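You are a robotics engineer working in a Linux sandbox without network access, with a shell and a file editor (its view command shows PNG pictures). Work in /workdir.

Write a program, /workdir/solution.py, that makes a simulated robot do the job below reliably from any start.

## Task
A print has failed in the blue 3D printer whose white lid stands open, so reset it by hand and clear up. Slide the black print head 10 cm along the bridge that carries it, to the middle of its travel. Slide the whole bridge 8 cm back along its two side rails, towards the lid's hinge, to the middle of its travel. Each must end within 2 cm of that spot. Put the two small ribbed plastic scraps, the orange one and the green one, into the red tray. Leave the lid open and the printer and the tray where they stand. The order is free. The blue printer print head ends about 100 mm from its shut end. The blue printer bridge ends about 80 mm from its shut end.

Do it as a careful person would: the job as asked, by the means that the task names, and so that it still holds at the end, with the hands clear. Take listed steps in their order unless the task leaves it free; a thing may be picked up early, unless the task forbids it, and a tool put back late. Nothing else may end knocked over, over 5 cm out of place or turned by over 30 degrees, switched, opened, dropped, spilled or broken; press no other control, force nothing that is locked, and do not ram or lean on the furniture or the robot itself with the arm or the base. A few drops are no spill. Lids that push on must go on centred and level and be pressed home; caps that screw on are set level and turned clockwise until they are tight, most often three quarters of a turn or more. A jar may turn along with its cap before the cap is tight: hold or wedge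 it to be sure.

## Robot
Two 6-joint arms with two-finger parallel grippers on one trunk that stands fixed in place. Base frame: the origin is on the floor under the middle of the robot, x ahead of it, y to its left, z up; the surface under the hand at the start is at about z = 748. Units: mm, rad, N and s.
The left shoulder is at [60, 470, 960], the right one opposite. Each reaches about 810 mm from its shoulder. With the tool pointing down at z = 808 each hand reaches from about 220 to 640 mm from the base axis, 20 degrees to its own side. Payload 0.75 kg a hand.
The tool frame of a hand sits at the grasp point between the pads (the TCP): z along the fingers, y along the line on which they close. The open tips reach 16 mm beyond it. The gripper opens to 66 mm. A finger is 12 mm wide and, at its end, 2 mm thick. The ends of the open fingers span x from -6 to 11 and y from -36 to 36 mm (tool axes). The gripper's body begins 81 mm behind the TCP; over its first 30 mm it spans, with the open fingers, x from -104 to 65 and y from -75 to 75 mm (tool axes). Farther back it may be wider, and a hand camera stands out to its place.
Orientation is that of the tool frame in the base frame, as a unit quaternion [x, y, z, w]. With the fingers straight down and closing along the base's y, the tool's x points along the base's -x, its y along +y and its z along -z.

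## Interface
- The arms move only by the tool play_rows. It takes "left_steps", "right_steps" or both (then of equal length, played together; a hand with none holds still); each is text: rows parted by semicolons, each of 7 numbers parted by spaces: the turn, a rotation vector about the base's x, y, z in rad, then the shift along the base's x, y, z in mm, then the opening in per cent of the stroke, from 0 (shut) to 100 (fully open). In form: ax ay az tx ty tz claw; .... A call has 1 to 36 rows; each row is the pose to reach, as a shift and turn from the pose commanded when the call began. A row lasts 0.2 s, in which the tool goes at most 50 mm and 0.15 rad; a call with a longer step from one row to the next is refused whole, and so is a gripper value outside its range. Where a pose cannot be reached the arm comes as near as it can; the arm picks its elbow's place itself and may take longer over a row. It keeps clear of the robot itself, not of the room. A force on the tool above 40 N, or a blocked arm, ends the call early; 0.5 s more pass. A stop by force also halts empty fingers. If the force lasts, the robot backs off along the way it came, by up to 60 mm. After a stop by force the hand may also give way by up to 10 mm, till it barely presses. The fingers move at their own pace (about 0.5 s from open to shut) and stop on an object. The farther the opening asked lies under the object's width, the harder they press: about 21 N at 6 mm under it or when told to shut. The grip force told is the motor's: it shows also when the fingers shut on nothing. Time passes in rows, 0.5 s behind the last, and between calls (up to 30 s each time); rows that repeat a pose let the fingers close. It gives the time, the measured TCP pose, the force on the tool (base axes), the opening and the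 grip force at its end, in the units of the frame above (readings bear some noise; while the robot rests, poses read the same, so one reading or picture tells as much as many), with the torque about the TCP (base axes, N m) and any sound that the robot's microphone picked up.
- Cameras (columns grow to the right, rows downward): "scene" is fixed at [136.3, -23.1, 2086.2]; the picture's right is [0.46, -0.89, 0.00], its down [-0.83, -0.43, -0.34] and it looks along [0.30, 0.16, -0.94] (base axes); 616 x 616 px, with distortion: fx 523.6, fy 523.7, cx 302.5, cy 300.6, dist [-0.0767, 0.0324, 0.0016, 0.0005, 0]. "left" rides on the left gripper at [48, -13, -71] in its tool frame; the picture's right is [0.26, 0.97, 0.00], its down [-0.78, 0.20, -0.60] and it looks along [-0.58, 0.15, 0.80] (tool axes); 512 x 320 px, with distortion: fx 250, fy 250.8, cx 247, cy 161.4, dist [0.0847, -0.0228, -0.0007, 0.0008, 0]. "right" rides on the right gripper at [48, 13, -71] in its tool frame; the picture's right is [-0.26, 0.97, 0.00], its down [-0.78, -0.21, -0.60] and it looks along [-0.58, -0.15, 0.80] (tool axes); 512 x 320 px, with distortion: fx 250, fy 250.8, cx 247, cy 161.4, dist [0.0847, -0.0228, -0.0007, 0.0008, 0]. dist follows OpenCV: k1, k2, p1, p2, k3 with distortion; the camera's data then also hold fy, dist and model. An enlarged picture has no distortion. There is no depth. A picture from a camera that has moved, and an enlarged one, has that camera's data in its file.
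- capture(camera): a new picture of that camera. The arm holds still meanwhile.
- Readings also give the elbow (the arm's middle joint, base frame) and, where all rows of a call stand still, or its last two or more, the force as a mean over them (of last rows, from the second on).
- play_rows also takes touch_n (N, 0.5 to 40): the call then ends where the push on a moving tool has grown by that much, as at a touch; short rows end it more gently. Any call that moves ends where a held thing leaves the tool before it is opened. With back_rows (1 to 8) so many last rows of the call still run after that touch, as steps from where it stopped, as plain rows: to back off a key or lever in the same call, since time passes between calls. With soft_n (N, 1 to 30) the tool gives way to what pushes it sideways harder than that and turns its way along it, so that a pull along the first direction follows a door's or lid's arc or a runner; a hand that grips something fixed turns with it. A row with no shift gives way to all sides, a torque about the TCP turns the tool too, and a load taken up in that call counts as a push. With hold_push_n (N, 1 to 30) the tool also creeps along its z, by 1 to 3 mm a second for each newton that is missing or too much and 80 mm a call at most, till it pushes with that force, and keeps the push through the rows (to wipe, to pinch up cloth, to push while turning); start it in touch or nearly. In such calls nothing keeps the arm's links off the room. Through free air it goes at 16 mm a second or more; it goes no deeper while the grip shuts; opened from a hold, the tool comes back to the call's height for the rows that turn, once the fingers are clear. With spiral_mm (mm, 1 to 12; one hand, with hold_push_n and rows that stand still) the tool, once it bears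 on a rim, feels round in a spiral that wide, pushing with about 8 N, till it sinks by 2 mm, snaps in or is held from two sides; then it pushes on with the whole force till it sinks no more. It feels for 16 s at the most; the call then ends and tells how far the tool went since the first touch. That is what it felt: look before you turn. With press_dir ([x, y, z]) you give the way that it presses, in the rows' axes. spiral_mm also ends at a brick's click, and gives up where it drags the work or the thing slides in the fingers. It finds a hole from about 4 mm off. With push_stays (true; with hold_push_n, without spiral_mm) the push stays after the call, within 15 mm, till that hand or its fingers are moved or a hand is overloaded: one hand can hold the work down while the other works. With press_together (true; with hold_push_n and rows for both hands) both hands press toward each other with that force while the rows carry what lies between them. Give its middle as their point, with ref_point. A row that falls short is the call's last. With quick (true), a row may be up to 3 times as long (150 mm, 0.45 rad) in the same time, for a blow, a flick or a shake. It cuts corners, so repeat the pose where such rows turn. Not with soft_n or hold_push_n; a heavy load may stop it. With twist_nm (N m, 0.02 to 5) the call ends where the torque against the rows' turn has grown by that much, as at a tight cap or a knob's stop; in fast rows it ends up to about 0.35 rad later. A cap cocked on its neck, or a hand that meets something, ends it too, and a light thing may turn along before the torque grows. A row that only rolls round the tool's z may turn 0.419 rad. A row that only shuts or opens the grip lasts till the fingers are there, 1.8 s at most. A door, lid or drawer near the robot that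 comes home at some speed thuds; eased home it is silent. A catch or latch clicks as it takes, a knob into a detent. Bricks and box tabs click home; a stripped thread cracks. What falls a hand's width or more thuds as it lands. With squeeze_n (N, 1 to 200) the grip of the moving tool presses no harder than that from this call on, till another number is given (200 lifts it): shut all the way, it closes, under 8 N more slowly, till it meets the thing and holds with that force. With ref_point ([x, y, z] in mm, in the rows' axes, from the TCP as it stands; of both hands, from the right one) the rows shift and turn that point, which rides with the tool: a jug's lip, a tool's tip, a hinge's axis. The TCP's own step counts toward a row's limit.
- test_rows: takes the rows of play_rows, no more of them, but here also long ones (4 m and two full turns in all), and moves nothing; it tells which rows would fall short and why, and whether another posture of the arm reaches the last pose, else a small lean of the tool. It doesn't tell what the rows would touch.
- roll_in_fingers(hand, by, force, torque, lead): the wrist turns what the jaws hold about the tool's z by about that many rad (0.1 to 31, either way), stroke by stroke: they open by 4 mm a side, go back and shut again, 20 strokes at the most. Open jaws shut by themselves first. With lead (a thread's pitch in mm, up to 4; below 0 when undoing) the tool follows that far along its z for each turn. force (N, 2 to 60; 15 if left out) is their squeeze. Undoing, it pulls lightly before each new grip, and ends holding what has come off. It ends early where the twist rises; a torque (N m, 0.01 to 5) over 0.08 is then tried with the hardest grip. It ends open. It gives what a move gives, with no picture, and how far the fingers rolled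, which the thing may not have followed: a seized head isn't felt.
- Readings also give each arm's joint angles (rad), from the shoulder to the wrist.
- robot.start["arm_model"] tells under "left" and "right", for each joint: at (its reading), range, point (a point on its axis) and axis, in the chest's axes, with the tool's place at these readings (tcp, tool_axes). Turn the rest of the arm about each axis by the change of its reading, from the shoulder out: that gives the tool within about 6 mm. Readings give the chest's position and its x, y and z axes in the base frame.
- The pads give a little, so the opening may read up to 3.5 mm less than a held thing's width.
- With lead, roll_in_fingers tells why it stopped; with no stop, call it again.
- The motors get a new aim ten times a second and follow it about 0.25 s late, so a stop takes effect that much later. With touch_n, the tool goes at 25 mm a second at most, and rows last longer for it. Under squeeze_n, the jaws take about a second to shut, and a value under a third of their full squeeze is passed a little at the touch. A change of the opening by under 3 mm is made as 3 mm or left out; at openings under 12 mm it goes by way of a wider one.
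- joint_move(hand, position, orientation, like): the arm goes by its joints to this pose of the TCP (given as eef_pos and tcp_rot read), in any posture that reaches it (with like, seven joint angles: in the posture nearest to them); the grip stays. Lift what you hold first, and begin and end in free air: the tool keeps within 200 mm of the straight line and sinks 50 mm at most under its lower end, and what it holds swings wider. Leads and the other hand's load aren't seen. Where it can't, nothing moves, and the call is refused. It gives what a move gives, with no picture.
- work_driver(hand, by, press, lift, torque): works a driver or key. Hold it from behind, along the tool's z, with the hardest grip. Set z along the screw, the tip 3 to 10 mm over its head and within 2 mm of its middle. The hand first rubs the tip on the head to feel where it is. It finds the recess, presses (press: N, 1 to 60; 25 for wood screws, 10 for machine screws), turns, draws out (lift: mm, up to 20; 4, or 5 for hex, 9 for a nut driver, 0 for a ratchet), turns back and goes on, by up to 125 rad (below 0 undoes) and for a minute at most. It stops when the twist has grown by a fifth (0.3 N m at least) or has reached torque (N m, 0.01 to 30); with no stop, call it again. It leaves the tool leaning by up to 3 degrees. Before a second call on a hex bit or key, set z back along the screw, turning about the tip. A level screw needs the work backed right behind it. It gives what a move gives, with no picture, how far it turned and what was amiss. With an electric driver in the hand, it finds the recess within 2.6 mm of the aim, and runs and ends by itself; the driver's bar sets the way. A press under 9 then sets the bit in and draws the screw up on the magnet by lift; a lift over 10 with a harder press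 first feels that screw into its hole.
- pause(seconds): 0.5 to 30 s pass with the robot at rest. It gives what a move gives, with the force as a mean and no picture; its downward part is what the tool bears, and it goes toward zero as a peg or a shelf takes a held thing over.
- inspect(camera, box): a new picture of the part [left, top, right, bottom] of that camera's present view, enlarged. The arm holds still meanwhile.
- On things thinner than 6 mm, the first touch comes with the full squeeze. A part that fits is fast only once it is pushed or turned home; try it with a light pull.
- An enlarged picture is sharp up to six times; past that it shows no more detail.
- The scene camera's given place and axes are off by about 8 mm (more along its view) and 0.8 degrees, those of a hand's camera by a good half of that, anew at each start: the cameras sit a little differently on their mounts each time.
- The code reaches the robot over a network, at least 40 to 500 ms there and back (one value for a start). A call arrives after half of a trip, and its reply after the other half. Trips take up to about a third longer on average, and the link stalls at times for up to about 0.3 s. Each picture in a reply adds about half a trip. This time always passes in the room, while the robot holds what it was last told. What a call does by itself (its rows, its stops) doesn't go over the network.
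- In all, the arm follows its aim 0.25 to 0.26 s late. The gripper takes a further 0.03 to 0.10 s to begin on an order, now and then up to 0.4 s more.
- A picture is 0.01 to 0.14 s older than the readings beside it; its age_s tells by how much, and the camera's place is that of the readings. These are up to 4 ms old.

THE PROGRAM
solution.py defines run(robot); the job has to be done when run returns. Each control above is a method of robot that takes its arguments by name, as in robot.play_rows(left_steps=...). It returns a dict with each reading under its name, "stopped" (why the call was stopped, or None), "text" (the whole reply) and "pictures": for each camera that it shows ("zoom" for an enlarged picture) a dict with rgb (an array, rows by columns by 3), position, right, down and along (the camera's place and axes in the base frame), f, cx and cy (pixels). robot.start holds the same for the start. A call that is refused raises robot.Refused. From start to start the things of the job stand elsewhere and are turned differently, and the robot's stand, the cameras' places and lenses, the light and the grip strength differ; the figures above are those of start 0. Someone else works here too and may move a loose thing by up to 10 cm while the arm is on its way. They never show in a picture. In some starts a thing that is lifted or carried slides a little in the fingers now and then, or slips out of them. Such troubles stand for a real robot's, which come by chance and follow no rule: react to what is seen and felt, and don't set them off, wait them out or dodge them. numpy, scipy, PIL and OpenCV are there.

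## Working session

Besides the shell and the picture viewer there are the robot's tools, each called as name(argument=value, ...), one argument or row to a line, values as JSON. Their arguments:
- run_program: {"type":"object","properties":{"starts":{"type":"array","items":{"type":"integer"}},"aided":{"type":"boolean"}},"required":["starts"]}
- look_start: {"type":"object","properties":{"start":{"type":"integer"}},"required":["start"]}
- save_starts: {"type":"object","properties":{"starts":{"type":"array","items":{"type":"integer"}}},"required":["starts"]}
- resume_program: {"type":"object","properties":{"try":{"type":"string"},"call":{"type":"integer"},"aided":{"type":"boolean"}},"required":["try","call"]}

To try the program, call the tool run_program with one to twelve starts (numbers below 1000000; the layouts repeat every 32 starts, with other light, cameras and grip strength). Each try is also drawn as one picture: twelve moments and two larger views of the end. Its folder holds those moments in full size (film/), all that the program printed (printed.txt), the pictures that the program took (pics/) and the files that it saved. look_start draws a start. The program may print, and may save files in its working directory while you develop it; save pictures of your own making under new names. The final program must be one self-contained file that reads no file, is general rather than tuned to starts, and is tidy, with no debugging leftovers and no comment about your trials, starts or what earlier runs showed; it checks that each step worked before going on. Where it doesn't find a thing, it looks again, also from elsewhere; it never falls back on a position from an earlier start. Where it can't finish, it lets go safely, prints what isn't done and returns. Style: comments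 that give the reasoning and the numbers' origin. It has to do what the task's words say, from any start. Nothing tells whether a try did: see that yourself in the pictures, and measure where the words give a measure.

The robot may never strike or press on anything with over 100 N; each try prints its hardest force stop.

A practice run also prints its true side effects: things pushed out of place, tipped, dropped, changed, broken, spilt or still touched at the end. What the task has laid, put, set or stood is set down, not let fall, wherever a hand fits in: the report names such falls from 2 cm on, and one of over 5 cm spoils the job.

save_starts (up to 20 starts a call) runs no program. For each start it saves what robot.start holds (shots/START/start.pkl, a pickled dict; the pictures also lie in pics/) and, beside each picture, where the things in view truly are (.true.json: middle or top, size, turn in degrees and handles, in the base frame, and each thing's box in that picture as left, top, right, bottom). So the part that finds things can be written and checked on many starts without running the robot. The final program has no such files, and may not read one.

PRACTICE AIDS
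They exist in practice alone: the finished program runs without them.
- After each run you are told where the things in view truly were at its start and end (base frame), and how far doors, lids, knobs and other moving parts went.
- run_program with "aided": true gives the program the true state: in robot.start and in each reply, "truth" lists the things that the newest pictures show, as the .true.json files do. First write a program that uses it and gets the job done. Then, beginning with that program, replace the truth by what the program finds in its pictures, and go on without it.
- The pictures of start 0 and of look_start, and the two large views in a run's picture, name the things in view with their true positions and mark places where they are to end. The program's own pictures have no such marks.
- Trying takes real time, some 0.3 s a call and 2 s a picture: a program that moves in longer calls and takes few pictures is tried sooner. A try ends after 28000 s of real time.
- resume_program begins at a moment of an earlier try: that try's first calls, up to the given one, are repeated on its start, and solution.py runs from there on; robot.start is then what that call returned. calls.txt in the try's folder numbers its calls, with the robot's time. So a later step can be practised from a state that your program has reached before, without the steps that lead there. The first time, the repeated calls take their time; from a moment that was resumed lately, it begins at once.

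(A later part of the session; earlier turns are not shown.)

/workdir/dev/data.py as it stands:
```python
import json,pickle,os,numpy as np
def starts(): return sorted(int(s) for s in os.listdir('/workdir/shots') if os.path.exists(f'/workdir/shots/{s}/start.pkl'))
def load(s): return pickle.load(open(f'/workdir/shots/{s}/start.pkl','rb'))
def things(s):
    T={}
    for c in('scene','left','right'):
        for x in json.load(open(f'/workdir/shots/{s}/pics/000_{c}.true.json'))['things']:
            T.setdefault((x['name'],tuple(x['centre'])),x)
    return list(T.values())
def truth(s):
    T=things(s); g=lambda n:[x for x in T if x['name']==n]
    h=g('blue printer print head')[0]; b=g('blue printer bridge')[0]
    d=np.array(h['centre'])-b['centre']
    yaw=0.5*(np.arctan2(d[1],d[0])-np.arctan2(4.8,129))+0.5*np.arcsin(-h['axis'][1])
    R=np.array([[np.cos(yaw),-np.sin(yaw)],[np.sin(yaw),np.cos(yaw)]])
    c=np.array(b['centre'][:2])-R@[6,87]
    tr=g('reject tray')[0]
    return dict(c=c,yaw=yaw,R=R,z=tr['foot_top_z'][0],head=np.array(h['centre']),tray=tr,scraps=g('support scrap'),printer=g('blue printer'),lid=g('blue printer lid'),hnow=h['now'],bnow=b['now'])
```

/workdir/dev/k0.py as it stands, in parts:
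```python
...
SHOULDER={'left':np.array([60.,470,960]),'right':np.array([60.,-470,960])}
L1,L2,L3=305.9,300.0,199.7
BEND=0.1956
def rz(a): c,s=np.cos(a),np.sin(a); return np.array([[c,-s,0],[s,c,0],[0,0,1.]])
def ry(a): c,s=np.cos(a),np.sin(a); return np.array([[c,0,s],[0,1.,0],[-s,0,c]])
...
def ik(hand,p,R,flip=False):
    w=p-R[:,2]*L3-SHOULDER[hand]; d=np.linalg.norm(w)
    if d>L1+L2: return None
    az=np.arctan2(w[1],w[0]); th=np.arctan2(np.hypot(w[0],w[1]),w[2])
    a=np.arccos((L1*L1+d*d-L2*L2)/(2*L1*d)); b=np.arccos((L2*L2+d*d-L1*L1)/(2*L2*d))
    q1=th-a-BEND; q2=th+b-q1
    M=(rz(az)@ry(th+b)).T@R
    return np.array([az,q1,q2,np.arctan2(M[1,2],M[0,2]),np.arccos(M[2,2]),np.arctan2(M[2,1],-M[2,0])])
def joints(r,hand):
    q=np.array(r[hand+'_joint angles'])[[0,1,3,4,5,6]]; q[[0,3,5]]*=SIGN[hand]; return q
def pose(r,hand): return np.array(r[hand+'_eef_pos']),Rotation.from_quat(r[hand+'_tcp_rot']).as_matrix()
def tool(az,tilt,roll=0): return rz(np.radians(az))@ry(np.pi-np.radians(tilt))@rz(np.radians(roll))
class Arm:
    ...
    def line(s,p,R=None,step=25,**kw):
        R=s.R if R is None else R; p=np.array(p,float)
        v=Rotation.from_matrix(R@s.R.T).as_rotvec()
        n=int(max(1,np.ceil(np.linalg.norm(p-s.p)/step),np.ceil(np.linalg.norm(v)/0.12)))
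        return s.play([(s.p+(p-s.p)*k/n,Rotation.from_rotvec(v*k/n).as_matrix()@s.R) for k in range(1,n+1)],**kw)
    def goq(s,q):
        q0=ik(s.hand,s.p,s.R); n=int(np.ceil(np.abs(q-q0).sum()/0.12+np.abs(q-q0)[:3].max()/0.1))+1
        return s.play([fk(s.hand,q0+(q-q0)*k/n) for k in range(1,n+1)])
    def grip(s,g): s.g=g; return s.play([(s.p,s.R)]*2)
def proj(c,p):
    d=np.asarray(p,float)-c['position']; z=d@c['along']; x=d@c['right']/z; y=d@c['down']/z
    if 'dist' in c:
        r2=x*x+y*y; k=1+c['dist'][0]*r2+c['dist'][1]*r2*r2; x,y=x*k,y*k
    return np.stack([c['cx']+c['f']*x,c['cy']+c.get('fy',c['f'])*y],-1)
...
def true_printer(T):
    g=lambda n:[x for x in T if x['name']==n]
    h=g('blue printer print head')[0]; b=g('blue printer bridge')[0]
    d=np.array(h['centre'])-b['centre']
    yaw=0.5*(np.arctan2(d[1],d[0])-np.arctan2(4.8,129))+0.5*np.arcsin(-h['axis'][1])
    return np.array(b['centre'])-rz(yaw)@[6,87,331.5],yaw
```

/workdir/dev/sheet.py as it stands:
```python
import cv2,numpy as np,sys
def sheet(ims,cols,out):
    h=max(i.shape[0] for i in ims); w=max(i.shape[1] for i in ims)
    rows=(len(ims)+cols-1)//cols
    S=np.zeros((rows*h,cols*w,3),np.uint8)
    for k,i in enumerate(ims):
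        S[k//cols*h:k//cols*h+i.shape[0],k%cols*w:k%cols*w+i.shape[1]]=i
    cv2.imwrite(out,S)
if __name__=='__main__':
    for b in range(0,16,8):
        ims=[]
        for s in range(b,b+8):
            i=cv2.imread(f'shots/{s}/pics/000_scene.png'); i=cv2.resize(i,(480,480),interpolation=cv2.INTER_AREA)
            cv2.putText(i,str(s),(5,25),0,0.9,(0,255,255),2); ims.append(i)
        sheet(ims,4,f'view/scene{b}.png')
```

```bash
cd /workdir; cat > dev/rect.py <<'E'
import sys; sys.path.insert(0,'/workdir/dev')
from k0 import *
from sheet import sheet
def rect(c,o,ea,eb,ra,rb,sc=2.0,grid=20,gamma=1.0):
    a=np.arange(ra[0],ra[1],1/sc); b=np.arange(rb[0],rb[1],1/sc)
    P=o+a[None,:,None]*np.array(ea)+b[:,None,None]*np.array(eb)
    uv=proj(c,P).astype(np.float32)
    im=cv2.remap(c['rgb'][...,::-1].copy(),uv[...,0],uv[...,1],cv2.INTER_CUBIC)
    im=(255*(im/255.)**gamma).astype(np.uint8); ov=im.copy()
    for x in range(int(np.ceil(ra[0]/grid))*grid,ra[1],grid):
        u=int((x-ra[0])*sc); cv2.line(ov,(u,0),(u,im.shape[0]),(255,255,0),1)
    for y in range(int(np.ceil(rb[0]/grid))*grid,rb[1],grid):
        v=int((y-rb[0])*sc); cv2.line(ov,(0,v),(im.shape[1],v),(255,255,0),1)
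    im=cv2.addWeighted(im,.75,ov,.25,0)
    for x in range(int(np.ceil(ra[0]/grid))*grid,ra[1],grid): cv2.putText(im,str(x),(int((x-ra[0])*sc),10),0,.35,(0,255,255),1)
    for y in range(int(np.ceil(rb[0]/grid))*grid,rb[1],grid): cv2.putText(im,str(y),(0,int((y-rb[0])*sc)),0,.35,(0,255,255),1)
    return im
E
python3 - <<'E'
import sys; sys.path.insert(0,'dev')
from rect import *
o=pickle.load(open('runs/006_start25/o.pkl','rb'))
ims=[]
for k,ax in((0,1),(2,0),(3,0),(4,0),(5,1)):
    q,P,R,z,z2=o[k]
    ims.append(rect(z,P,R[:,2],R[:,ax],(-250,50),(-130,130),2,gamma=.5))
q,P,R,z,z2=o[0]
A=rz(q[0]); e=SHOULDER['right']+A@ry(q[1]+BEND)[:,2]*L1; F=A@ry(q[1]+q[2])
ims.append(rect(z2,e,F[:,2],F[:,1],(-60,340),(-170,170),1.5,gamma=.5))
sheet(ims,3,'view/a.png')
E
```

```text
(no output)
```

View /workdir/view/a.png

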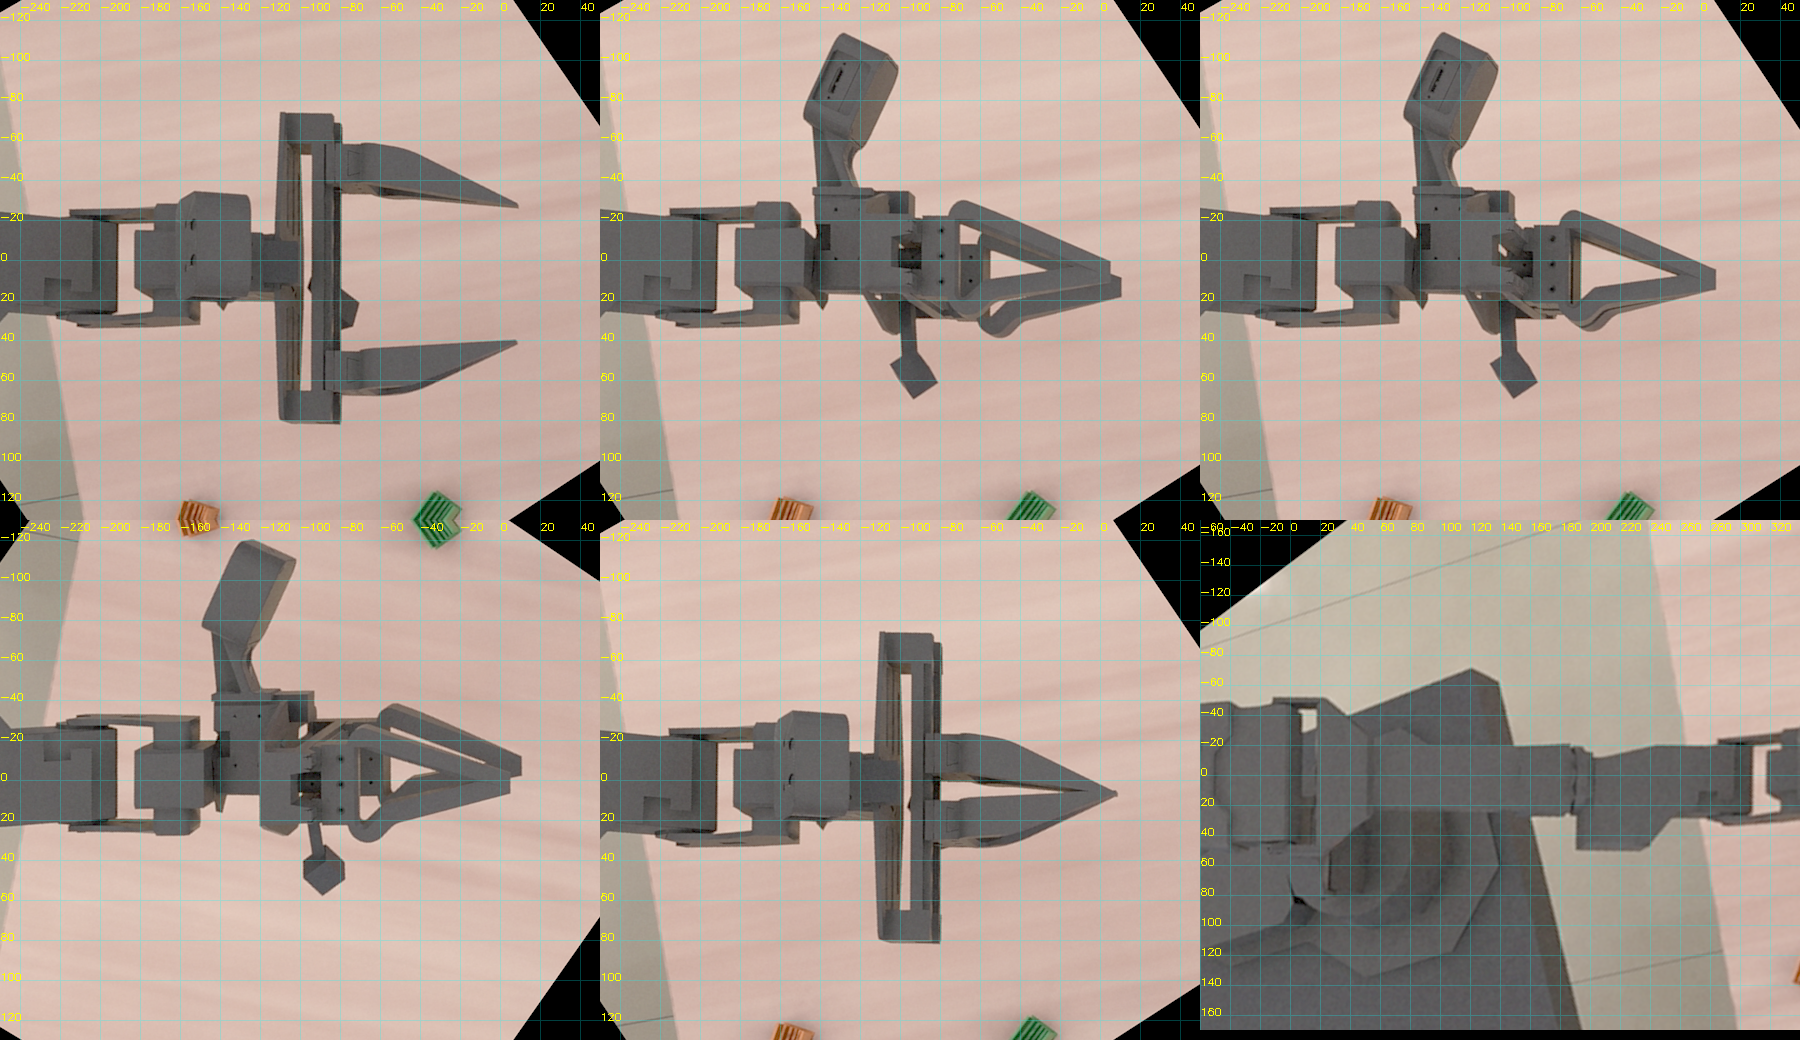

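```bash
cd /workdir; python3 - <<'E'
import sys; sys.path.insert(0,'dev')
from rect import *
from data import *
Z=[r['pictures']['zoom'] for r in pickle.load(open('runs/003_start11/zooms.pkl','rb'))]
o,yaw=true_printer(things(11)); R=rz(yaw); print(o,yaw)
ims=[rect(Z[1],o+[0,0,360],R[:,0],R[:,1],(-250,250),(-190,200),1.5),rect(Z[0],o+[0,0,349],R[:,0],R[:,1],(70,220),(40,170),4,grid=10,gamma=.6)]
t=truth(11)['tray']; Rt=rz(np.radians(t['yaw']))
ims.append(rect(Z[3],np.array(t['centre'])+[0,0,20],Rt[:,0],Rt[:,1],(-120,120),(-100,100),2.5))
o,yaw=true_printer(things(62)); R=rz(yaw)
ims.append(rect(load(62)['pictures']['scene'],o+R[:,0]*220,R[:,1],[0,0,-1],(-300,200),(-740,30),0.75,grid=40))
o,yaw=true_printer(things(6)); R=rz(yaw)
Z=[r['pictures']['zoom'] for r in pickle.load(open('runs/003_start6/zooms.pkl','rb'))]
ims.append(rect(Z[0],o+R[:,0]*113,R[:,1],[0,0,-1],(20,180),(-400,-280),4,grid=10,gamma=.5))
ims.append(rect(load(6)['pictures']['scene'],o-R[:,0]*220,R[:,1],[0,0,-1],(-300,200),(-740,30),0.75,grid=40))
def row(ims):
    h=max(i.shape[0] for i in ims); return np.hstack([np.pad(i,((0,h-i.shape[0]),(0,0),(0,0))) for i in ims])
sheet([row(ims[:3]),row(ims[3:])],1,'view/a.png')
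E
```

```text
[597.91302279 550.79812852 741.5       ] 0.07932632683480491
```

View /workdir/view/a.png

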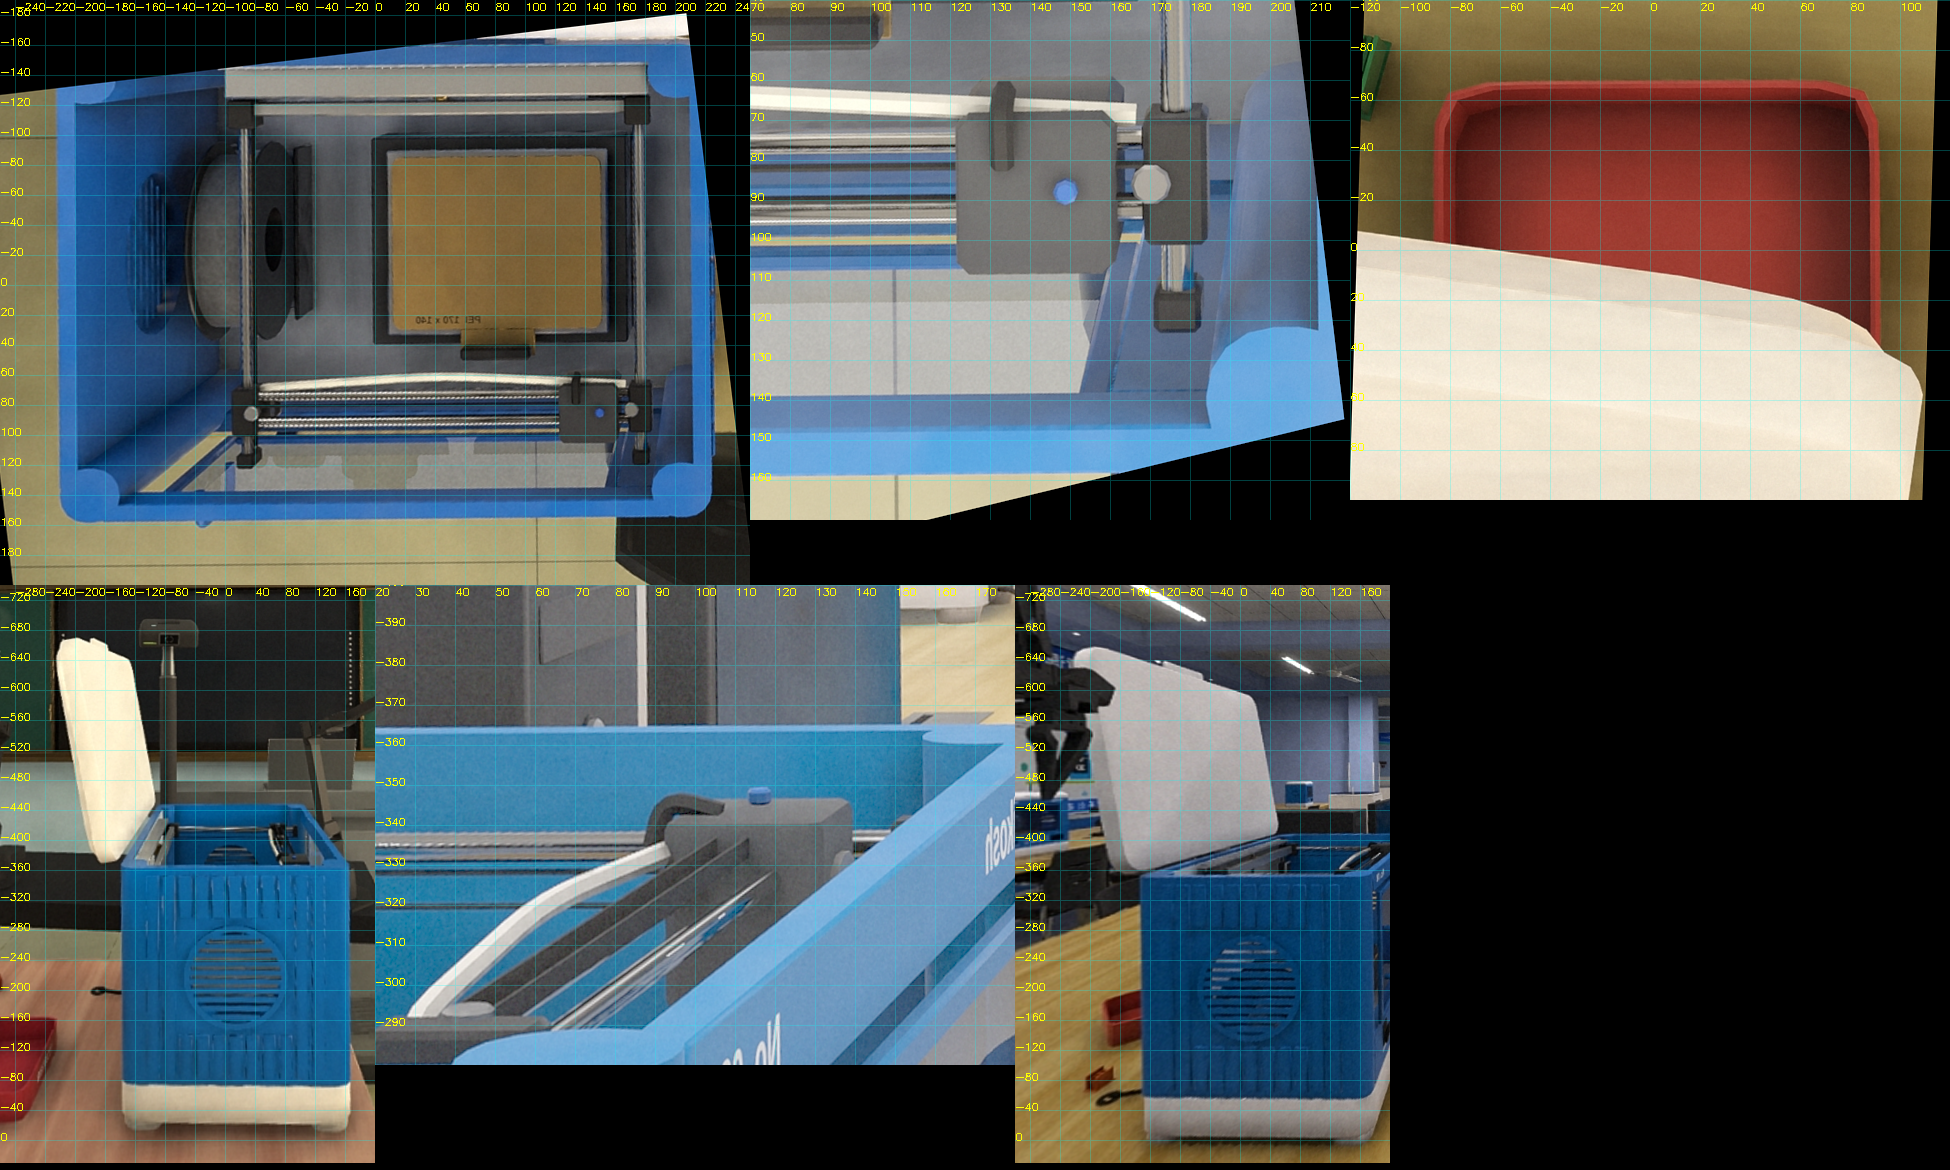

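```bash
cd /workdir; python3 - <<'E'
import sys; sys.path.insert(0,'dev')
from rect import *
from data import *
S=starts(); ims=[]
for h in('left','right'):
    A=np.array([load(s)['pictures'][h]['rgb'] for s in S])
    m=np.median(A,0).astype(np.uint8)[...,::-1].copy()
    d=load(0); p,R=pose(d,h); c=d['pictures'][h]
    for sy in(-1,1):
        for pt in([-3,33,16],[9,33,16],[-3,35,16],[9,35,16]):
            u,v=proj(c,p+R@(np.array(pt)*[1,sy,1])); cv2.circle(m,(int(round(u)),int(round(v))),1,(0,0,255),-1)
    ims.append(m)
    for s in(1,13): ims.append(load(s)['pictures'][h]['rgb'][...,::-1])
for s in(5,23,28): ims.append(load(s)['pictures']['left']['rgb'][...,::-1])
sheet(ims,3,'view/a.png')
E
```

```text
(no output)
```

View /workdir/view/a.png

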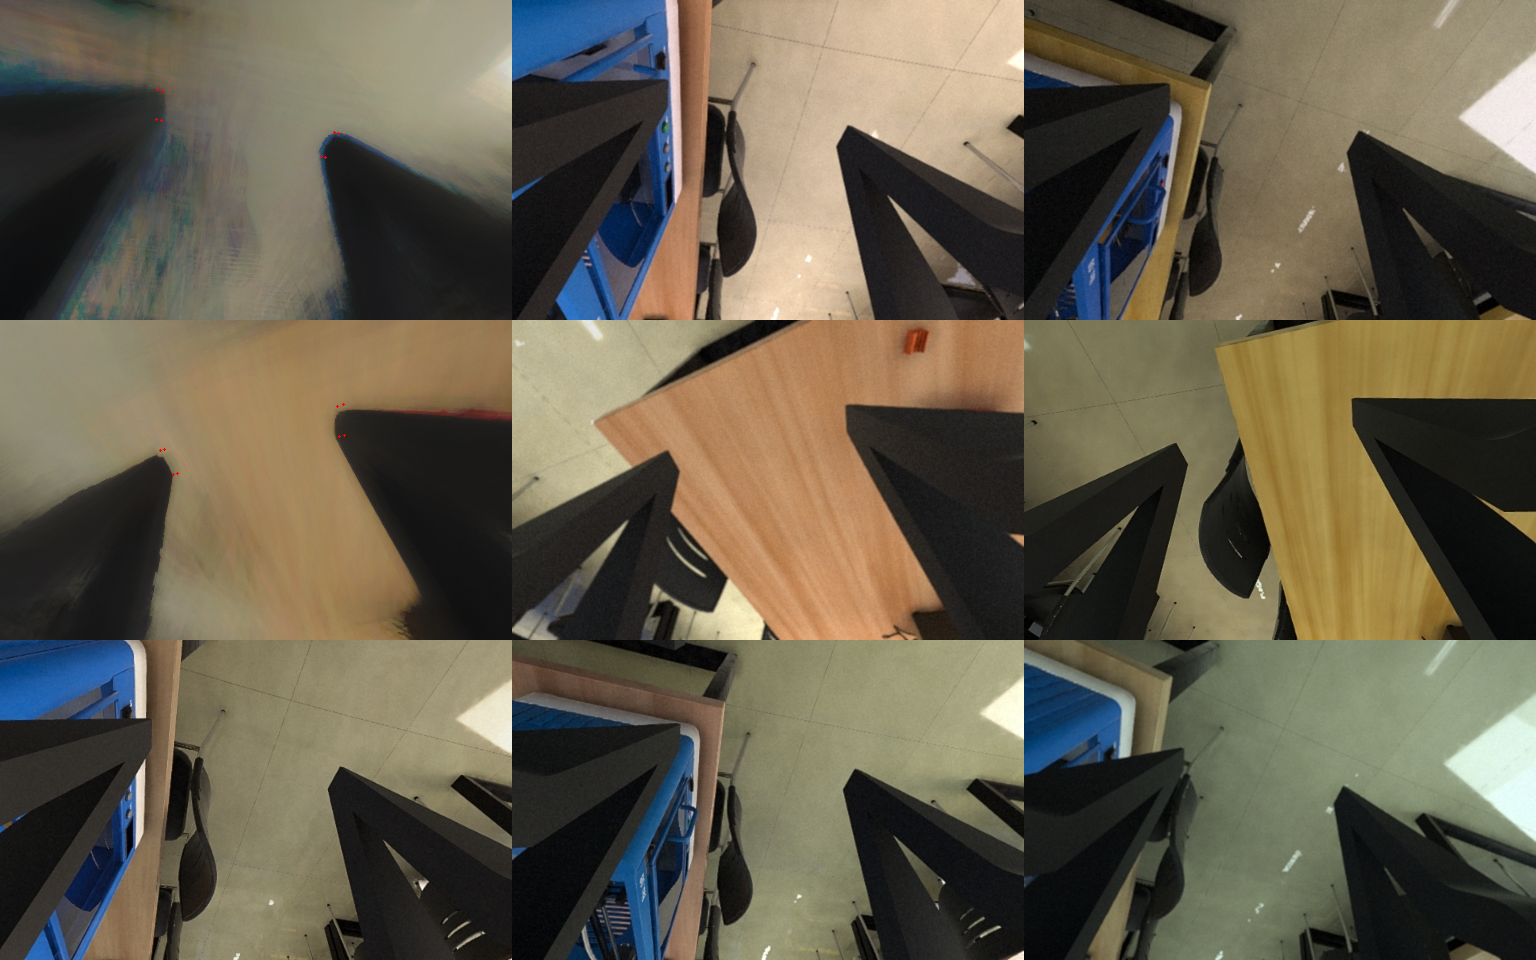

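```bash
cd /workdir; cat > dev/e2.py <<'E'
def run(robot):
    T=robot.start['truth']; o,yaw=true_printer(T); B=rz(yaw); Y=np.degrees(yaw)
    W=lambda *p:o+B@np.array(p,float)
    out=[]
    def snap(a,tag):
        r=robot.capture(camera=a.hand); out.append((tag,a.hand,pose(a.r,a.hand),joints(a.r,a.hand),a.r[a.hand+'_grip_width'],r['pictures'][a.hand],r['truth']))
        print('snap',tag,[x['now'] for x in r['truth'] if 'head' in x['name'] or 'bridge' in x['name']])
    a=Arm(robot,'left')
    snap(a,'start')
    for k,(p,t,g) in enumerate(((W(-260,60,500),25,100),(W(-260,60,560),45,0),(W(-200,60,620),55,0),(W(-120,40,600),45,0),(W(-60,87,420),30,0),(W(-30,87,385),30,76))):
        a.g=g; a.goq(ik('left',p,tool(Y,t))); snap(a,'view%d'%k)
    a.line(W(-30,87,342),step=10); snap(a,'rods'); a.grip(0)
    for k in range(4): a.line(W(-30,67-20*k,342),step=5)
    snap(a,'moved'); a.grip(76); a.line(W(-30,7,400)); snap(a,'up')
    a.g=0; a.line(W(122,14,390),tool(Y,45)); snap(a,'overhead')
    a.line(W(122,14,345),step=5,touch_n=5); snap(a,'touch')
    a.line(a.p); a.line(a.p+[0,0,30]); a.g=100; a.line(W(124,11,385)); snap(a,'pre')
    a.line(W(124,11,347),step=8); snap(a,'at'); a.grip(0)
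    for k in range(4): a.line(W(99-25*k,11,347),step=5)
    snap(a,'moved'); a.grip(100); a.line(a.p+[0,0,60]); snap(a,'up')
    a.g=0; a.goq(ik('left',W(-200,60,620),tool(Y,55))); snap(a,'end')
    a=Arm(robot,'right')
    tr=[x for x in T if x['name']=='reject tray'][0]; tc=np.array(tr['centre']); z=o[2]
    a.g=0; a.goq(ik('right',np.array([330,-330,1100.]),tool(45,45))); snap(a,'view')
    S={tuple(x['centre']):x for x in T if x['name']=='support scrap'}
    for k,s in enumerate(S.values()):
        c=np.array(s['centre']); az=np.degrees(np.arctan2(c[1]+470,c[0]-60))
        d=(s['yaw']+90*k-az+90)%180-90; R=tool(az+d,0); print('scrap',c,d)
        a.g=100; a.goq(ik('right',c+[0,0,110],R)); snap(a,'high'); a.line(c+[0,0,50]); snap(a,'low')
        a.line(c+[0,0,-8],step=5,touch_n=5); print('z over table',pose(a.r,'right')[0][2]-z); snap(a,'touch')
        a.line(a.p+[0,0,4]); a.grip(0); snap(a,'grip'); a.line(a.p+[0,0,75],step=15); snap(a,'lift')
        az=np.degrees(np.arctan2(tc[1]+470,tc[0]-60)); p=tc+[-15,-35+50*k,0]; p[2]=z+85
        a.goq(ik('right',p,tool(az,25))); snap(a,'overtray')
        a.line(p-[0,0,85],step=5,touch_n=5); print('z over table',pose(a.r,'right')[0][2]-z); snap(a,'set'); a.grip(70); a.line(a.p+[0,0,80]); snap(a,'up')
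    pickle.dump((T,robot.start['pictures']['scene'],out),open('o.pkl','wb'))
E
cat dev/k0.py dev/e2.py > solution.py; echo "
_run=run
def run(robot):
    _run(robot); print(' '*3000)" >> solution.py
```

```text
(no output)
```

run_program(
  starts=[0],
  aided=true,
)

```text
start 0: the program ran to its end; ended at 122 s after 84 calls; force stops 0; side effects: scrap2 was dropped, not set down; support scrap was let fall 5 cm into its place; picture: runs/007_start0/film.png
truly, at the start (base frame, mm): blue printer print head middle [673.0, 471.0, 1074.0], slid to 0.0 (shut 0.0, open 200.0); blue printer bridge middle [544.0, 465.0, 1080.0], slid to 160.0 (shut 0.0, open 165.0); support scrap middle [344.0, -41.0, 756.0], turned 154.0 degrees; reject tray middle [566.0, -50.0, 768.0], turned 104.0 degrees; support scrap middle [509.0, -195.0, 756.0], turned -116.0 degrees; blue printer lid middle [541.0, 170.0, 1266.0], turned to 100.0 degrees (shut 0.0, open 100.0); filament spool middle [381.0, 376.0, 894.0], turned -89.0 degrees; blue printer lift frame middle [584.0, 312.0, 1077.0], slid to 0.4 (shut 0.0, open 144.0); blue printer door middle [520.0, 540.0, 983.0], turned to 0.0 degrees (shut 0.0, open 110.0); blue printer middle [539.0, 378.0, 928.0], turned -179.0 degrees
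truly, at the end (base frame, mm): blue printer print head middle [577.0, 398.0, 1073.0], slid to 96.6 (shut 0.0, open 200.0); blue printer bridge middle [545.0, 393.0, 1079.0], slid to 87.4 (shut 0.0, open 165.0); support scrap middle [613.0, -53.0, 764.0], turned -65.0 degrees; reject tray middle [567.0, -44.0, 768.0], turned 104.0 degrees; support scrap middle [560.0, -16.0, 760.0], turned -42.0 degrees; printer mains cord middle [427.0, 161.0, 767.0]; blue printer lid middle [541.0, 170.0, 1266.0], turned to 100.0 degrees (shut 0.0, open 100.0); blue printer lift frame middle [584.0, 312.0, 1076.0], slid to 1.2 (shut 0.0, open 144.0); blue printer middle [539.0, 378.0, 928.0], turned -179.0 degrees; build plate middle [584.0, 394.0, 898.0], turned -179.0 degrees; filament spool middle [381.0, 376.0, 894.0], turned -89.0 degrees; blue printer door middle [520.0, 540.0, 983.0], turned to 0.0 degrees (shut 0.0, open 110.0)
truly, parts that move: blue printer print head slides from 0 (shut) to 200 (open) mm: 0 at the start, 0 to 96.6 on the way, 96.6 at the end; blue printer bridge slides from 0 (shut) to 165 (open) mm: 160 at the start, 83.6 to 161.9 on the way, 87.4 at the end; blue printer lid turns from 0 (shut) to 100 (open) degrees: 100 at the start, 100 to 100 on the way, 100 at the end; blue printer lift frame slides from 0 (shut) to 144 (open) mm: 0.4 at the start, 0.4 to 1.2 on the way, 1.2 at the end; blue printer door turns from 0 (shut) to 110 (open) degrees: 0 at the start, 0 to 0 on the way, 0 at the end
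```

```bash
cd /workdir; sed -E 's/fk \[[^]]*\] //; s/ +/ /g; s/\. / /g; s/\.\]/]/g' runs/007_start0/printed.txt | tr '\n' '|' | sed 's/|snap/ </g' | tr '|' '\n' | cut -c1-260
```

```text
snap start [0.0, 160.0]
cmd [ 278 435 1248] err [ 2 -0.9 -0.5] [-0.2 0.9 -0.2] F [6.8, -3.8, 12.8] w 66.0  < view0 [0.0, 160.0]
cmd [ 278 435 1308] err [ 2.2 -1.3 -4.6] [ 0.5 1.2 -0.1] F [2.7, 2.3, -5.8] w 0.0  < view1 [0.0, 160.0]
cmd [ 338 436 1368] err [-1.7 0.4 -1.8] [-0.1 0.6 -0.5] F [-6.9, -0.7, -14.0] w 0.0  < view2 [0.0, 160.0]
cmd [ 418 417 1349] err [-0.4 -0.1 -1.4] [-0.2 0.1 -0.5] F [-10.8, 1.2, -21.0] w 0.0  < view3 [0.0, 160.0]
cmd [ 478 464 1168] err [-2.4 0.3 1.7] [-0.3 -0.1 -0.5] F [1.4, -1.6, 8.4] w 0.0  < view4 [0.0, 160.0]
cmd [ 508 465 1134] err [-2.9 0 2.7] [-0.1 -0.1 -0.5] F [1.8, -0.3, 7.4] w 50.0  < view5 [0.0, 160.0]
cmd [ 508 465 1090] err [-0.7 0.1 -2.8] [-0.4 0.3 -0.5] F [6.8, -0.9, 6.3] w 50.0  < rods [0.0, 160.0]
cmd [ 508 465 1090] err [-0.6 -0.3 -3.3] [-0.4 0.3 -0.5] F [7.0, -0.8, 7.1] w 33.4 
cmd [ 508 445 1090] err [-1.1 5.7 -3.3] [ 0.2 0.3 -0.4] F [-2.4, 3.5, -0.9] w 33.4 
cmd [ 508 425 1090] err [-0.9 6.2 -3.4] [ 0.2 0.1 -0.4] F [-6.2, 3.9, -2.2] w 33.4 
cmd [ 509 405 1090] err [-0.9 6.8 -3.1] [ 0.2 -0 -0.4] F [-5.4, 5.1, -1.6] w 33.4 
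cmd [ 509 385 1090] err [-0.7 6.9 -3.3] [ 0.3 -0 -0.2] F [-8.0, 6.2, -3.6] w 33.4  < moved [0.0, 89.2]
cmd [ 509 385 1090] err [-0.6 6.6 -3.3] [ 0.2 -0 -0.4] F [2.6, -2.0, 3.0] w 50.3 
cmd [ 509 385 1148] err [-2.8 1.6 -3.9] [-0.2 0.2 -0.1] F [-14.3, 3.2, -9.8] w 50.3  < up [0.0, 89.2]
cmd [ 661 393 1138] err [-4.2 -1.7 -7.5] [-0.2 1.3 -0.5] F [-19.8, 2.8, -9.1] w 0.0  < overhead [0.0, 89.2]
cmd [ 661 393 1094] err [-1.4 -2.2 33.3] [-0.2 0.8 -0.5] F [-8.3, 1.7, -8.5] w 0.0 stopped in row 3 (left hand): the force on the tool changed by as much as was asked; the commanded pose now lies on the row's line, as far along as the tool got < touch [0.0, 89
cmd [ 659 391 1127] err [0 0 0] [0 0 0] F [-8.7, 1.0, -8.1] w 0.0 
cmd [ 659 391 1157] err [-3 1.3 10.2] [-0.2 -1 0.2] F [-22.9, 4.8, -14.3] w 0.0 
cmd [ 663 390 1134] err [-0.4 0.1 3.7] [-0.3 -0 0 ] F [15.8, -2.6, 9.8] w 66.0  < pre [0.0, 89.2]
cmd [ 663 390 1096] err [ 2.4 0.2 -8.6] [-0 1.1 0.1] F [25.8, -4.5, 7.7] w 66.0  < at [0.0, 89.2]
cmd [ 663 390 1096] err [ 2.5 2.5 -8.7] [ 0.3 1.1 -0 ] F [12.2, -2.5, 0.7] w 41.5 
cmd [ 638 390 1096] err [ 6.1 3.3 -9 ] [ 0.8 0.7 -0.5] F [33.6, -3.5, 6.1] w 42.8 
cmd [ 613 390 1096] err [ 6 3.1 -9 ] [ 0.9 1 -0.4] F [32.3, -3.8, 3.2] w 44.3 
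cmd [ 588 389 1096] err [ 6.6 3.4 -9 ] [ 0.9 1.2 -0.5] F [32.7, -4.1, 1.7] w 45.8 
cmd [ 563 389 1096] err [ 6.1 3.1 -9.3] [ 1 1.4 -0.3] F [28.2, -3.4, -0.4] w 47.3  < moved [96.4, 87.4]
cmd [ 563 389 1096] err [2.1 2 1.8] [0 0.2 0.3] F [16.0, -3.2, 2.8] w 66.0 
cmd [ 563 389 1156] err [-0.4 1.8 2.3] [-0 0.1 0.1] F [-6.3, 1.9, -9.9] w 66.0  < up [96.6, 87.4]
cmd [ 338 436 1368] err [ 5.4 -2.1 11.4] [-0 -0 -0] F [2.2, 1.7, -9.8] w 0.0  < end [96.6, 87.4]
cmd [ 330 -330 1100] err [ 2.1 -2.1 -2.4] [-0.3 1 -0.4] F [11.4, 1.3, 7.8] w 0.0  < view [96.6, 87.4]
scrap [344 -41 756] -82.4952551037934
cmd [ 386 -172 1011] err [-2.7 -4.8 -3.1] [-0.7 -0.2 -0.3] F [-11.6, -11.9, -6.0] w 66.0 
cmd [344 -41 866] err [-2.8 -4.6 -3.3] [-1.1 0.3 0.2] F [-11.8, -18.5, -0.8] w 66.0  < high [96.6, 87.4]
cmd [344 -41 806] err [-1.7 -2.3 2.1] [-0.6 -0.2 0.1] F [3.3, 2.6, 6.0] w 66.0  < low [96.6, 87.4]
cmd [344 -41 748] err [-1 -1.4 16.8] [-0.7 -0.3 0.2] F [2.9, 4.0, 3.1] w 66.0 stopped in row 11 (right hand): the force on the tool changed by as much as was asked; the commanded pose now lies on the row's line, as far along as the tool got
z over table 16.299999999999955 < touch [96.6, 87.4]
cmd [343 -42 769] err [-0.1 0 -4 ] [ 0 -0 -0.1] F [2.1, 2.3, -1.8] w 66.0 
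cmd [343 -42 769] err [-1.2 -0.4 -3.7] [-0.1 0.4 -0.1] F [3.4, 6.8, -0.1] w 22.2  < grip [96.6, 87.4]
cmd [343 -42 844] err [ -3 -3.4 -18 ] [-1.6 1.3 -0.1] F [-1.7, -1.8, -8.3] w 22.2  < lift [96.6, 87.4]
cmd [551 -85 834] err [-2.3 1.7 1.5] [0.3 1.9 0.5] F [-20.7, -13.9, 1.8] w 22.2  < overtray [96.6, 87.4]
cmd [551 -85 748] err [-1 2 68.8] [-0 1.9 0.7] F [-4.9, -3.7, -2.1] w 22.1 stopped in row 6 (right hand): the force on the tool changed by as much as was asked; the commanded pose now lies on the row's line, as far along as the tool got
z over table 68.79999999999995 < set [96.6, 87.4]
cmd [550 -83 817] err [-1.5 -0.9 -0.7] [-0.2 0.4 0.1] F [-3.0, -2.6, -3.2] w 46.1 
cmd [550 -83 897] err [ -2 -0.7 -17.7] [-1.2 1.9 -0.1] F [-2.8, -1.6, -8.9] w 46.1  < up [96.6, 87.4]
scrap [ 509 -195 756] -57.486309413216816
cmd [ 509 -195 866] err [-0.2 2.6 -5.8] [-1.9 0.8 0.2] F [22.7, 15.2, -3.9] w 66.0  < high [96.6, 87.4]
cmd [ 509 -195 806] err [ 2.7 3.3 18.6] [-0.8 -1.1 0.1] F [5.1, 3.1, 5.2] w 66.0  < low [96.6, 87.4]
cmd [ 509 -195 748] err [ 2.5 2.8 18.4] [-0.8 -1.1 -0 ] F [4.5, 3.1, 5.7] w 66.0 
z over table 17.899999999999977 < touch [96.6, 87.4]
cmd [ 509 -195 752] err [ 2.5 2.8 14.3] [-0.8 -1.1 -0 ] F [4.8, 2.5, 1.9] w 66.0 
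cmd [ 509 -195 752] err [ 2.1 2.5 13.9] [-0.8 -1.1 -0.2] F [0.5, 0.7, 2.3] w 33.2  < grip [96.6, 87.4]
cmd [ 509 -195 827] err [ -5.2 -2.6 -10.5] [-2.5 1.4 -0.1] F [-2.9, -0.1, -9.0] w 33.1  < lift [96.6, 87.4]
cmd [551 -35 833] err [ 1.1 -3.3 9.6] [-0 0.2 -0.4] F [-22.1, -19.7, 1.8] w 33.0  < overtray [96.6, 87.4]
cmd [551 -35 748] err [ 2.5 -0.3 78.4] [ 0.2 -0.1 -0.3] F [-1.0, -1.5, -2.6] w 33.0 stopped in row 6 (right hand): the force on the tool changed by as much as was asked; the commanded pose now lies on the row's line, as far along as the tool got
z over table 78.39999999999998 < set [96.6, 87.4]
cmd [554 -35 827] err [-0.4 -0.7 -0.2] [-0.2 0.2 0.1] F [-0.3, -0.6, -1.3] w 46.0 
cmd [554 -35 907] err [ 0.5 -0.5 -17.7] [-1.1 1.1 -0.2] F [-2.2, -2.5, -8.4] w 46.0  < up [96.6, 87.4]
 
```

```bash
cd /workdir; cat > dev/e3.py <<'E'
def run(robot):
    a=Arm(robot,'right'); R=tool(0,40)
    def P(d): return SHOULDER['right']+[np.sqrt(d*d-70**2),0,70]+R[:,2]*L3
    a.goq(ik('right',P(480),R))
    def rel(v,n,tag,**kw):
        p0=pose(a.r,'right')[0]; t0=a.r['t']
        a.r=robot.play_rows(right_steps=';'.join('0 0 0 %f %f %f 100'%tuple(np.array(v)*k/n) for k in range(1,n+1)),**kw)
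        p,Rr=pose(a.r,'right')
        print(tag,'d=%.0f'%np.linalg.norm(p-Rr[:,2]*L3-SHOULDER['right']),(p-p0).round(0),np.round(a.r['right_force']),(a.r['stopped'] or '')[:200])
    last=480
    for d in(540,565,580,590,597):
        rel(P(d)-P(last),4,'OUT%d'%d); last=d
        rel([0,0,-50],5,'down'); rel([0,0,50],5,'up'); rel([-30,0,0],5,'in'); rel([30,0,0],5,'out')
    print(' '*3000)
E
cat dev/k0.py dev/e3.py > solution.py
```

```text
(no output)
```

run_program(
  starts=[7,11],
  aided=true,
)

```text
start 7: the program ran to its end; ended at 52 s after 26 calls; force stops 0; side effects: none; picture: runs/008_start7/film.png
truly, at the start (base frame, mm): blue printer print head middle [720.0, 461.0, 1074.0], slid to 0.0 (shut 0.0, open 200.0); blue printer bridge middle [591.0, 462.0, 1080.0], slid to 160.0 (shut 0.0, open 165.0); support scrap middle [429.0, -103.0, 756.0], turned -168.0 degrees; reject tray middle [610.0, -53.0, 769.0], turned -54.0 degrees; support scrap middle [437.0, 49.0, 756.0], turned 84.0 degrees
truly, at the end (base frame, mm): blue printer print head middle [720.0, 461.0, 1074.0], slid to 0.0 (shut 0.0, open 200.0); blue printer bridge middle [591.0, 462.0, 1080.0], slid to 160.0 (shut 0.0, open 165.0); support scrap middle [429.0, -103.0, 756.0], turned -168.0 degrees; reject tray middle [610.0, -53.0, 769.0], turned -54.0 degrees; support scrap middle [437.0, 49.0, 756.0], turned 84.0 degrees; stacking chair middle [779.0, -556.0, 399.0], turned -3.0 degrees
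truly, parts that move: blue printer print head slides from 0 (shut) to 200 (open) mm: 0 at the start, 0 to 0 on the way, 0 at the end; blue printer bridge slides from 0 (shut) to 165 (open) mm: 160 at the start, 160 to 160 on the way, 160 at the end

start 11: the program ran to its end; ended at 54 s after 26 calls; force stops 0; side effects: none; picture: runs/008_start11/film.png
truly, at the start (base frame, mm): blue printer print head middle [726.0, 653.0, 1068.0], slid to 0.0 (shut 0.0, open 200.0); blue printer bridge middle [597.0, 638.0, 1073.0], slid to 160.0 (shut 0.0, open 165.0); support scrap middle [526.0, 122.0, 750.0], turned -4.0 degrees; reject tray middle [729.0, 235.0, 762.0], turned -4.0 degrees; support scrap middle [596.0, 163.0, 750.0], turned -78.0 degrees
truly, at the end (base frame, mm): blue printer print head middle [726.0, 653.0, 1068.0], slid to 0.0 (shut 0.0, open 200.0); blue printer bridge middle [597.0, 638.0, 1073.0], slid to 160.0 (shut 0.0, open 165.0); support scrap middle [526.0, 122.0, 750.0], turned -4.0 degrees; reject tray middle [729.0, 235.0, 762.0], turned -4.0 degrees; support scrap middle [596.0, 163.0, 750.0], turned -78.0 degrees
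truly, parts that move: blue printer print head slides from 0 (shut) to 200 (open) mm: 0 at the start, 0 to 0 on the way, 0 at the end; blue printer bridge slides from 0 (shut) to 165 (open) mm: 160 at the start, 160 to 160 on the way, 160 at the end
```

```bash
cd /workdir; for d in $(ls -d runs/*_start7 runs/*_start11 | sort | tail -2); do sed -E 's/ +/ /g; s/\. / /g; s/\.\]/]/g' $d/printed.txt; done
```

```text
cmd [ 663 -470 877] err [-7.3 -0.6 -5.7] [-0.2 0.6 -0.2] fk [-0.1 -0.3 -0.1] F [-15.8, 0.9, 1.8] w 65.9 
OUT540 d=534 [62 0 -2] [-24 0 1] 
down d=533 [ 4 0 -42] [ 6 -0 5] 
up d=535 [-8 -0 12] [-2 -0 -9] 
in d=508 [-26 0 9] [24 -0 -6] 
out d=534 [30 -0 21] [-24 -0 1] 
OUT565 d=560 [26 -0 -0] [-28 -1 0] 
down d=559 [ 3 0 -44] [6 1 6] 
up d=560 [-8 -0 11] [-2 -0 -8] 
in d=533 [-26 0 9] [27 -0 -5] 
out d=560 [31 0 24] [-28 -1 0] 
OUT580 d=575 [15 0 -0] [-31 1 1] 
down d=573 [ 3 -0 -44] [6 0 6] 
up d=576 [-7 0 10] [-2 0 -9] 
in d=548 [-27 0 9] [30 -0 -6] 
out d=575 [32 -0 24] [-32 1 0] 
OUT590 d=586 [10 0 0] [-35 1 0] 
down d=584 [ 3 0 -44] [ 7 -0 4] 
up d=586 [-8 -0 8] [-3 1 -8] 
in d=558 [-27 0 10] [31 -1 -6] 
out d=585 [32 0 25] [-34 -0 0] 
OUT597 d=594 [ 9 -0 -0] [-37 1 -1] 
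down d=591 [ 2 0 -44] [ 8 -0 5] 
up d=593 [-8 0 8] [-3 1 -9] 
in d=565 [-27 0 10] [33 0 -4] 
out d=593 [32 -0 26] [-36 -0 -0] 
 
cmd [ 663 -470 877] err [-6.6 0.8 -2.9] [0.1 0.7 0.3] fk [0.1 0 0.9] F [-9.8, 0.9, 3.8] w 66.0 
OUT540 d=536 [62 -0 -4] [-24 0 1] 
down d=534 [ 4 -0 -46] [5 0 6] 
up d=534 [-9 0 17] [ 4 1 -9] 
in d=508 [-26 0 6] [23 1 -6] 
out d=535 [30 0 22] [-23 -0 1] 
OUT565 d=561 [26 -0 -1] [-28 -1 1] 
down d=557 [ 1 -0 -45] [6 0 6] 
up d=560 [-7 1 12] [-2 0 -8] 
in d=533 [-26 -0 10] [28 0 -6] 
out d=559 [30 0 24] [-28 1 0] 
OUT580 d=576 [17 0 -2] [-31 0 1] 
down d=574 [ 2 -0 -45] [-2 -1 5] 
up d=575 [-7 0 11] [-2 -0 -9] 
in d=548 [-27 0 10] [30 0 -6] 
out d=575 [31 -0 24] [-31 -0 1] 
OUT590 d=586 [11 0 0] [-34 1 -0] 
down d=584 [ 2 -0 -43] [ 8 -0 6] 
up d=586 [-7 0 9] [-3 -1 -8] 
in d=558 [-27 -0 9] [32 1 -6] 
out d=585 [31 0 25] [-34 -0 1] 
OUT597 d=592 [ 8 -0 2] [-36 0 -1] 
down d=590 [ 2 -0 -45] [1 0 5] 
up d=593 [-6 1 11] [-3 -0 -9] 
in d=565 [-27 -0 8] [32 1 -5] 
out d=593 [32 0 24] [-35 -1 1] 
 
```

```bash
cd /workdir; cat > dev/e4.py <<'E'
def run(robot):
  for hand,az,t,z in(('right',0,30,50),('left',75,45,250)):
    a=Arm(robot,hand); R=tool(az,t); A=rz(np.radians(az))
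    p=SHOULDER[hand]+A@[np.sqrt(530**2-z**2),0,z]+R[:,2]*L3
    a.goq(ik(hand,p,R)); cmd=p.copy()
    def show(tag):
        P,Rr=pose(a.r,hand)
        print(tag,'t%.1f'%a.r['t'],(A.T@(P-cmd)).round(0),((joints(a.r,hand)-ik(hand,cmd,R))*1000).round(0)[[0,1,2,4]],np.round(A.T@a.r[hand+'_force']),(a.r['stopped'] or '')[:100])
    def rel(v,n,tag,hold=0,**kw):
        v=A@np.array(v,float); cmd[:]+=v
        a.r=robot.play_rows(**{hand+'_steps':';'.join('0 0 0 %f %f %f 100'%tuple(v*min(k,n)/n) for k in range(1,n+1+hold))},**kw); show(tag)
    def pause(s): a.r=robot.pause(seconds=s); show('pause')
    show('at'); pause(3); rel([0,0,0],5,'still')
    rel([0,0,-50],5,'down'); pause(3)
    for k in range(5): rel([0,0,20],3,'up20')
    pause(3); rel([0,0,0],10,'still')
    for k in range(5): rel([0,0,-10],2,'down10')
    rel([0,0,-50],2,'downfast'); rel([0,0,100],3,'upfast'); rel([0,0,-100],30,'downslow'); rel([0,0,100],30,'upslow')
    rel([0,30,0],3,'left'); rel([0,-30,0],3,'right')
  print(' '*3000)
E
cat dev/k0.py dev/e4.py > solution.py
```

```text
(no output)
```

run_program(
  starts=[7],
  aided=true,
)

```text
start 7: the program ran to its end; ended at 116 s after 46 calls; force stops 0; side effects: none; picture: runs/009_start7/film.png
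truly, at the start (base frame, mm): blue printer print head middle [720.0, 461.0, 1074.0], slid to 0.0 (shut 0.0, open 200.0); blue printer bridge middle [591.0, 462.0, 1080.0], slid to 160.0 (shut 0.0, open 165.0); support scrap middle [429.0, -103.0, 756.0], turned -168.0 degrees; reject tray middle [610.0, -53.0, 769.0], turned -54.0 degrees; support scrap middle [437.0, 49.0, 756.0], turned 84.0 degrees
truly, at the end (base frame, mm): blue printer print head middle [720.0, 461.0, 1074.0], slid to 0.0 (shut 0.0, open 200.0); blue printer bridge middle [591.0, 462.0, 1080.0], slid to 160.0 (shut 0.0, open 165.0); support scrap middle [429.0, -103.0, 756.0], turned -168.0 degrees; reject tray middle [610.0, -53.0, 769.0], turned -54.0 degrees; support scrap middle [437.0, 49.0, 756.0], turned 84.0 degrees; stacking chair middle [779.0, -556.0, 399.0], turned -3.0 degrees
truly, parts that move: blue printer print head slides from 0 (shut) to 200 (open) mm: 0 at the start, 0 to 0 on the way, 0 at the end; blue printer bridge slides from 0 (shut) to 165 (open) mm: 160 at the start, 160 to 160 on the way, 160 at the end
```

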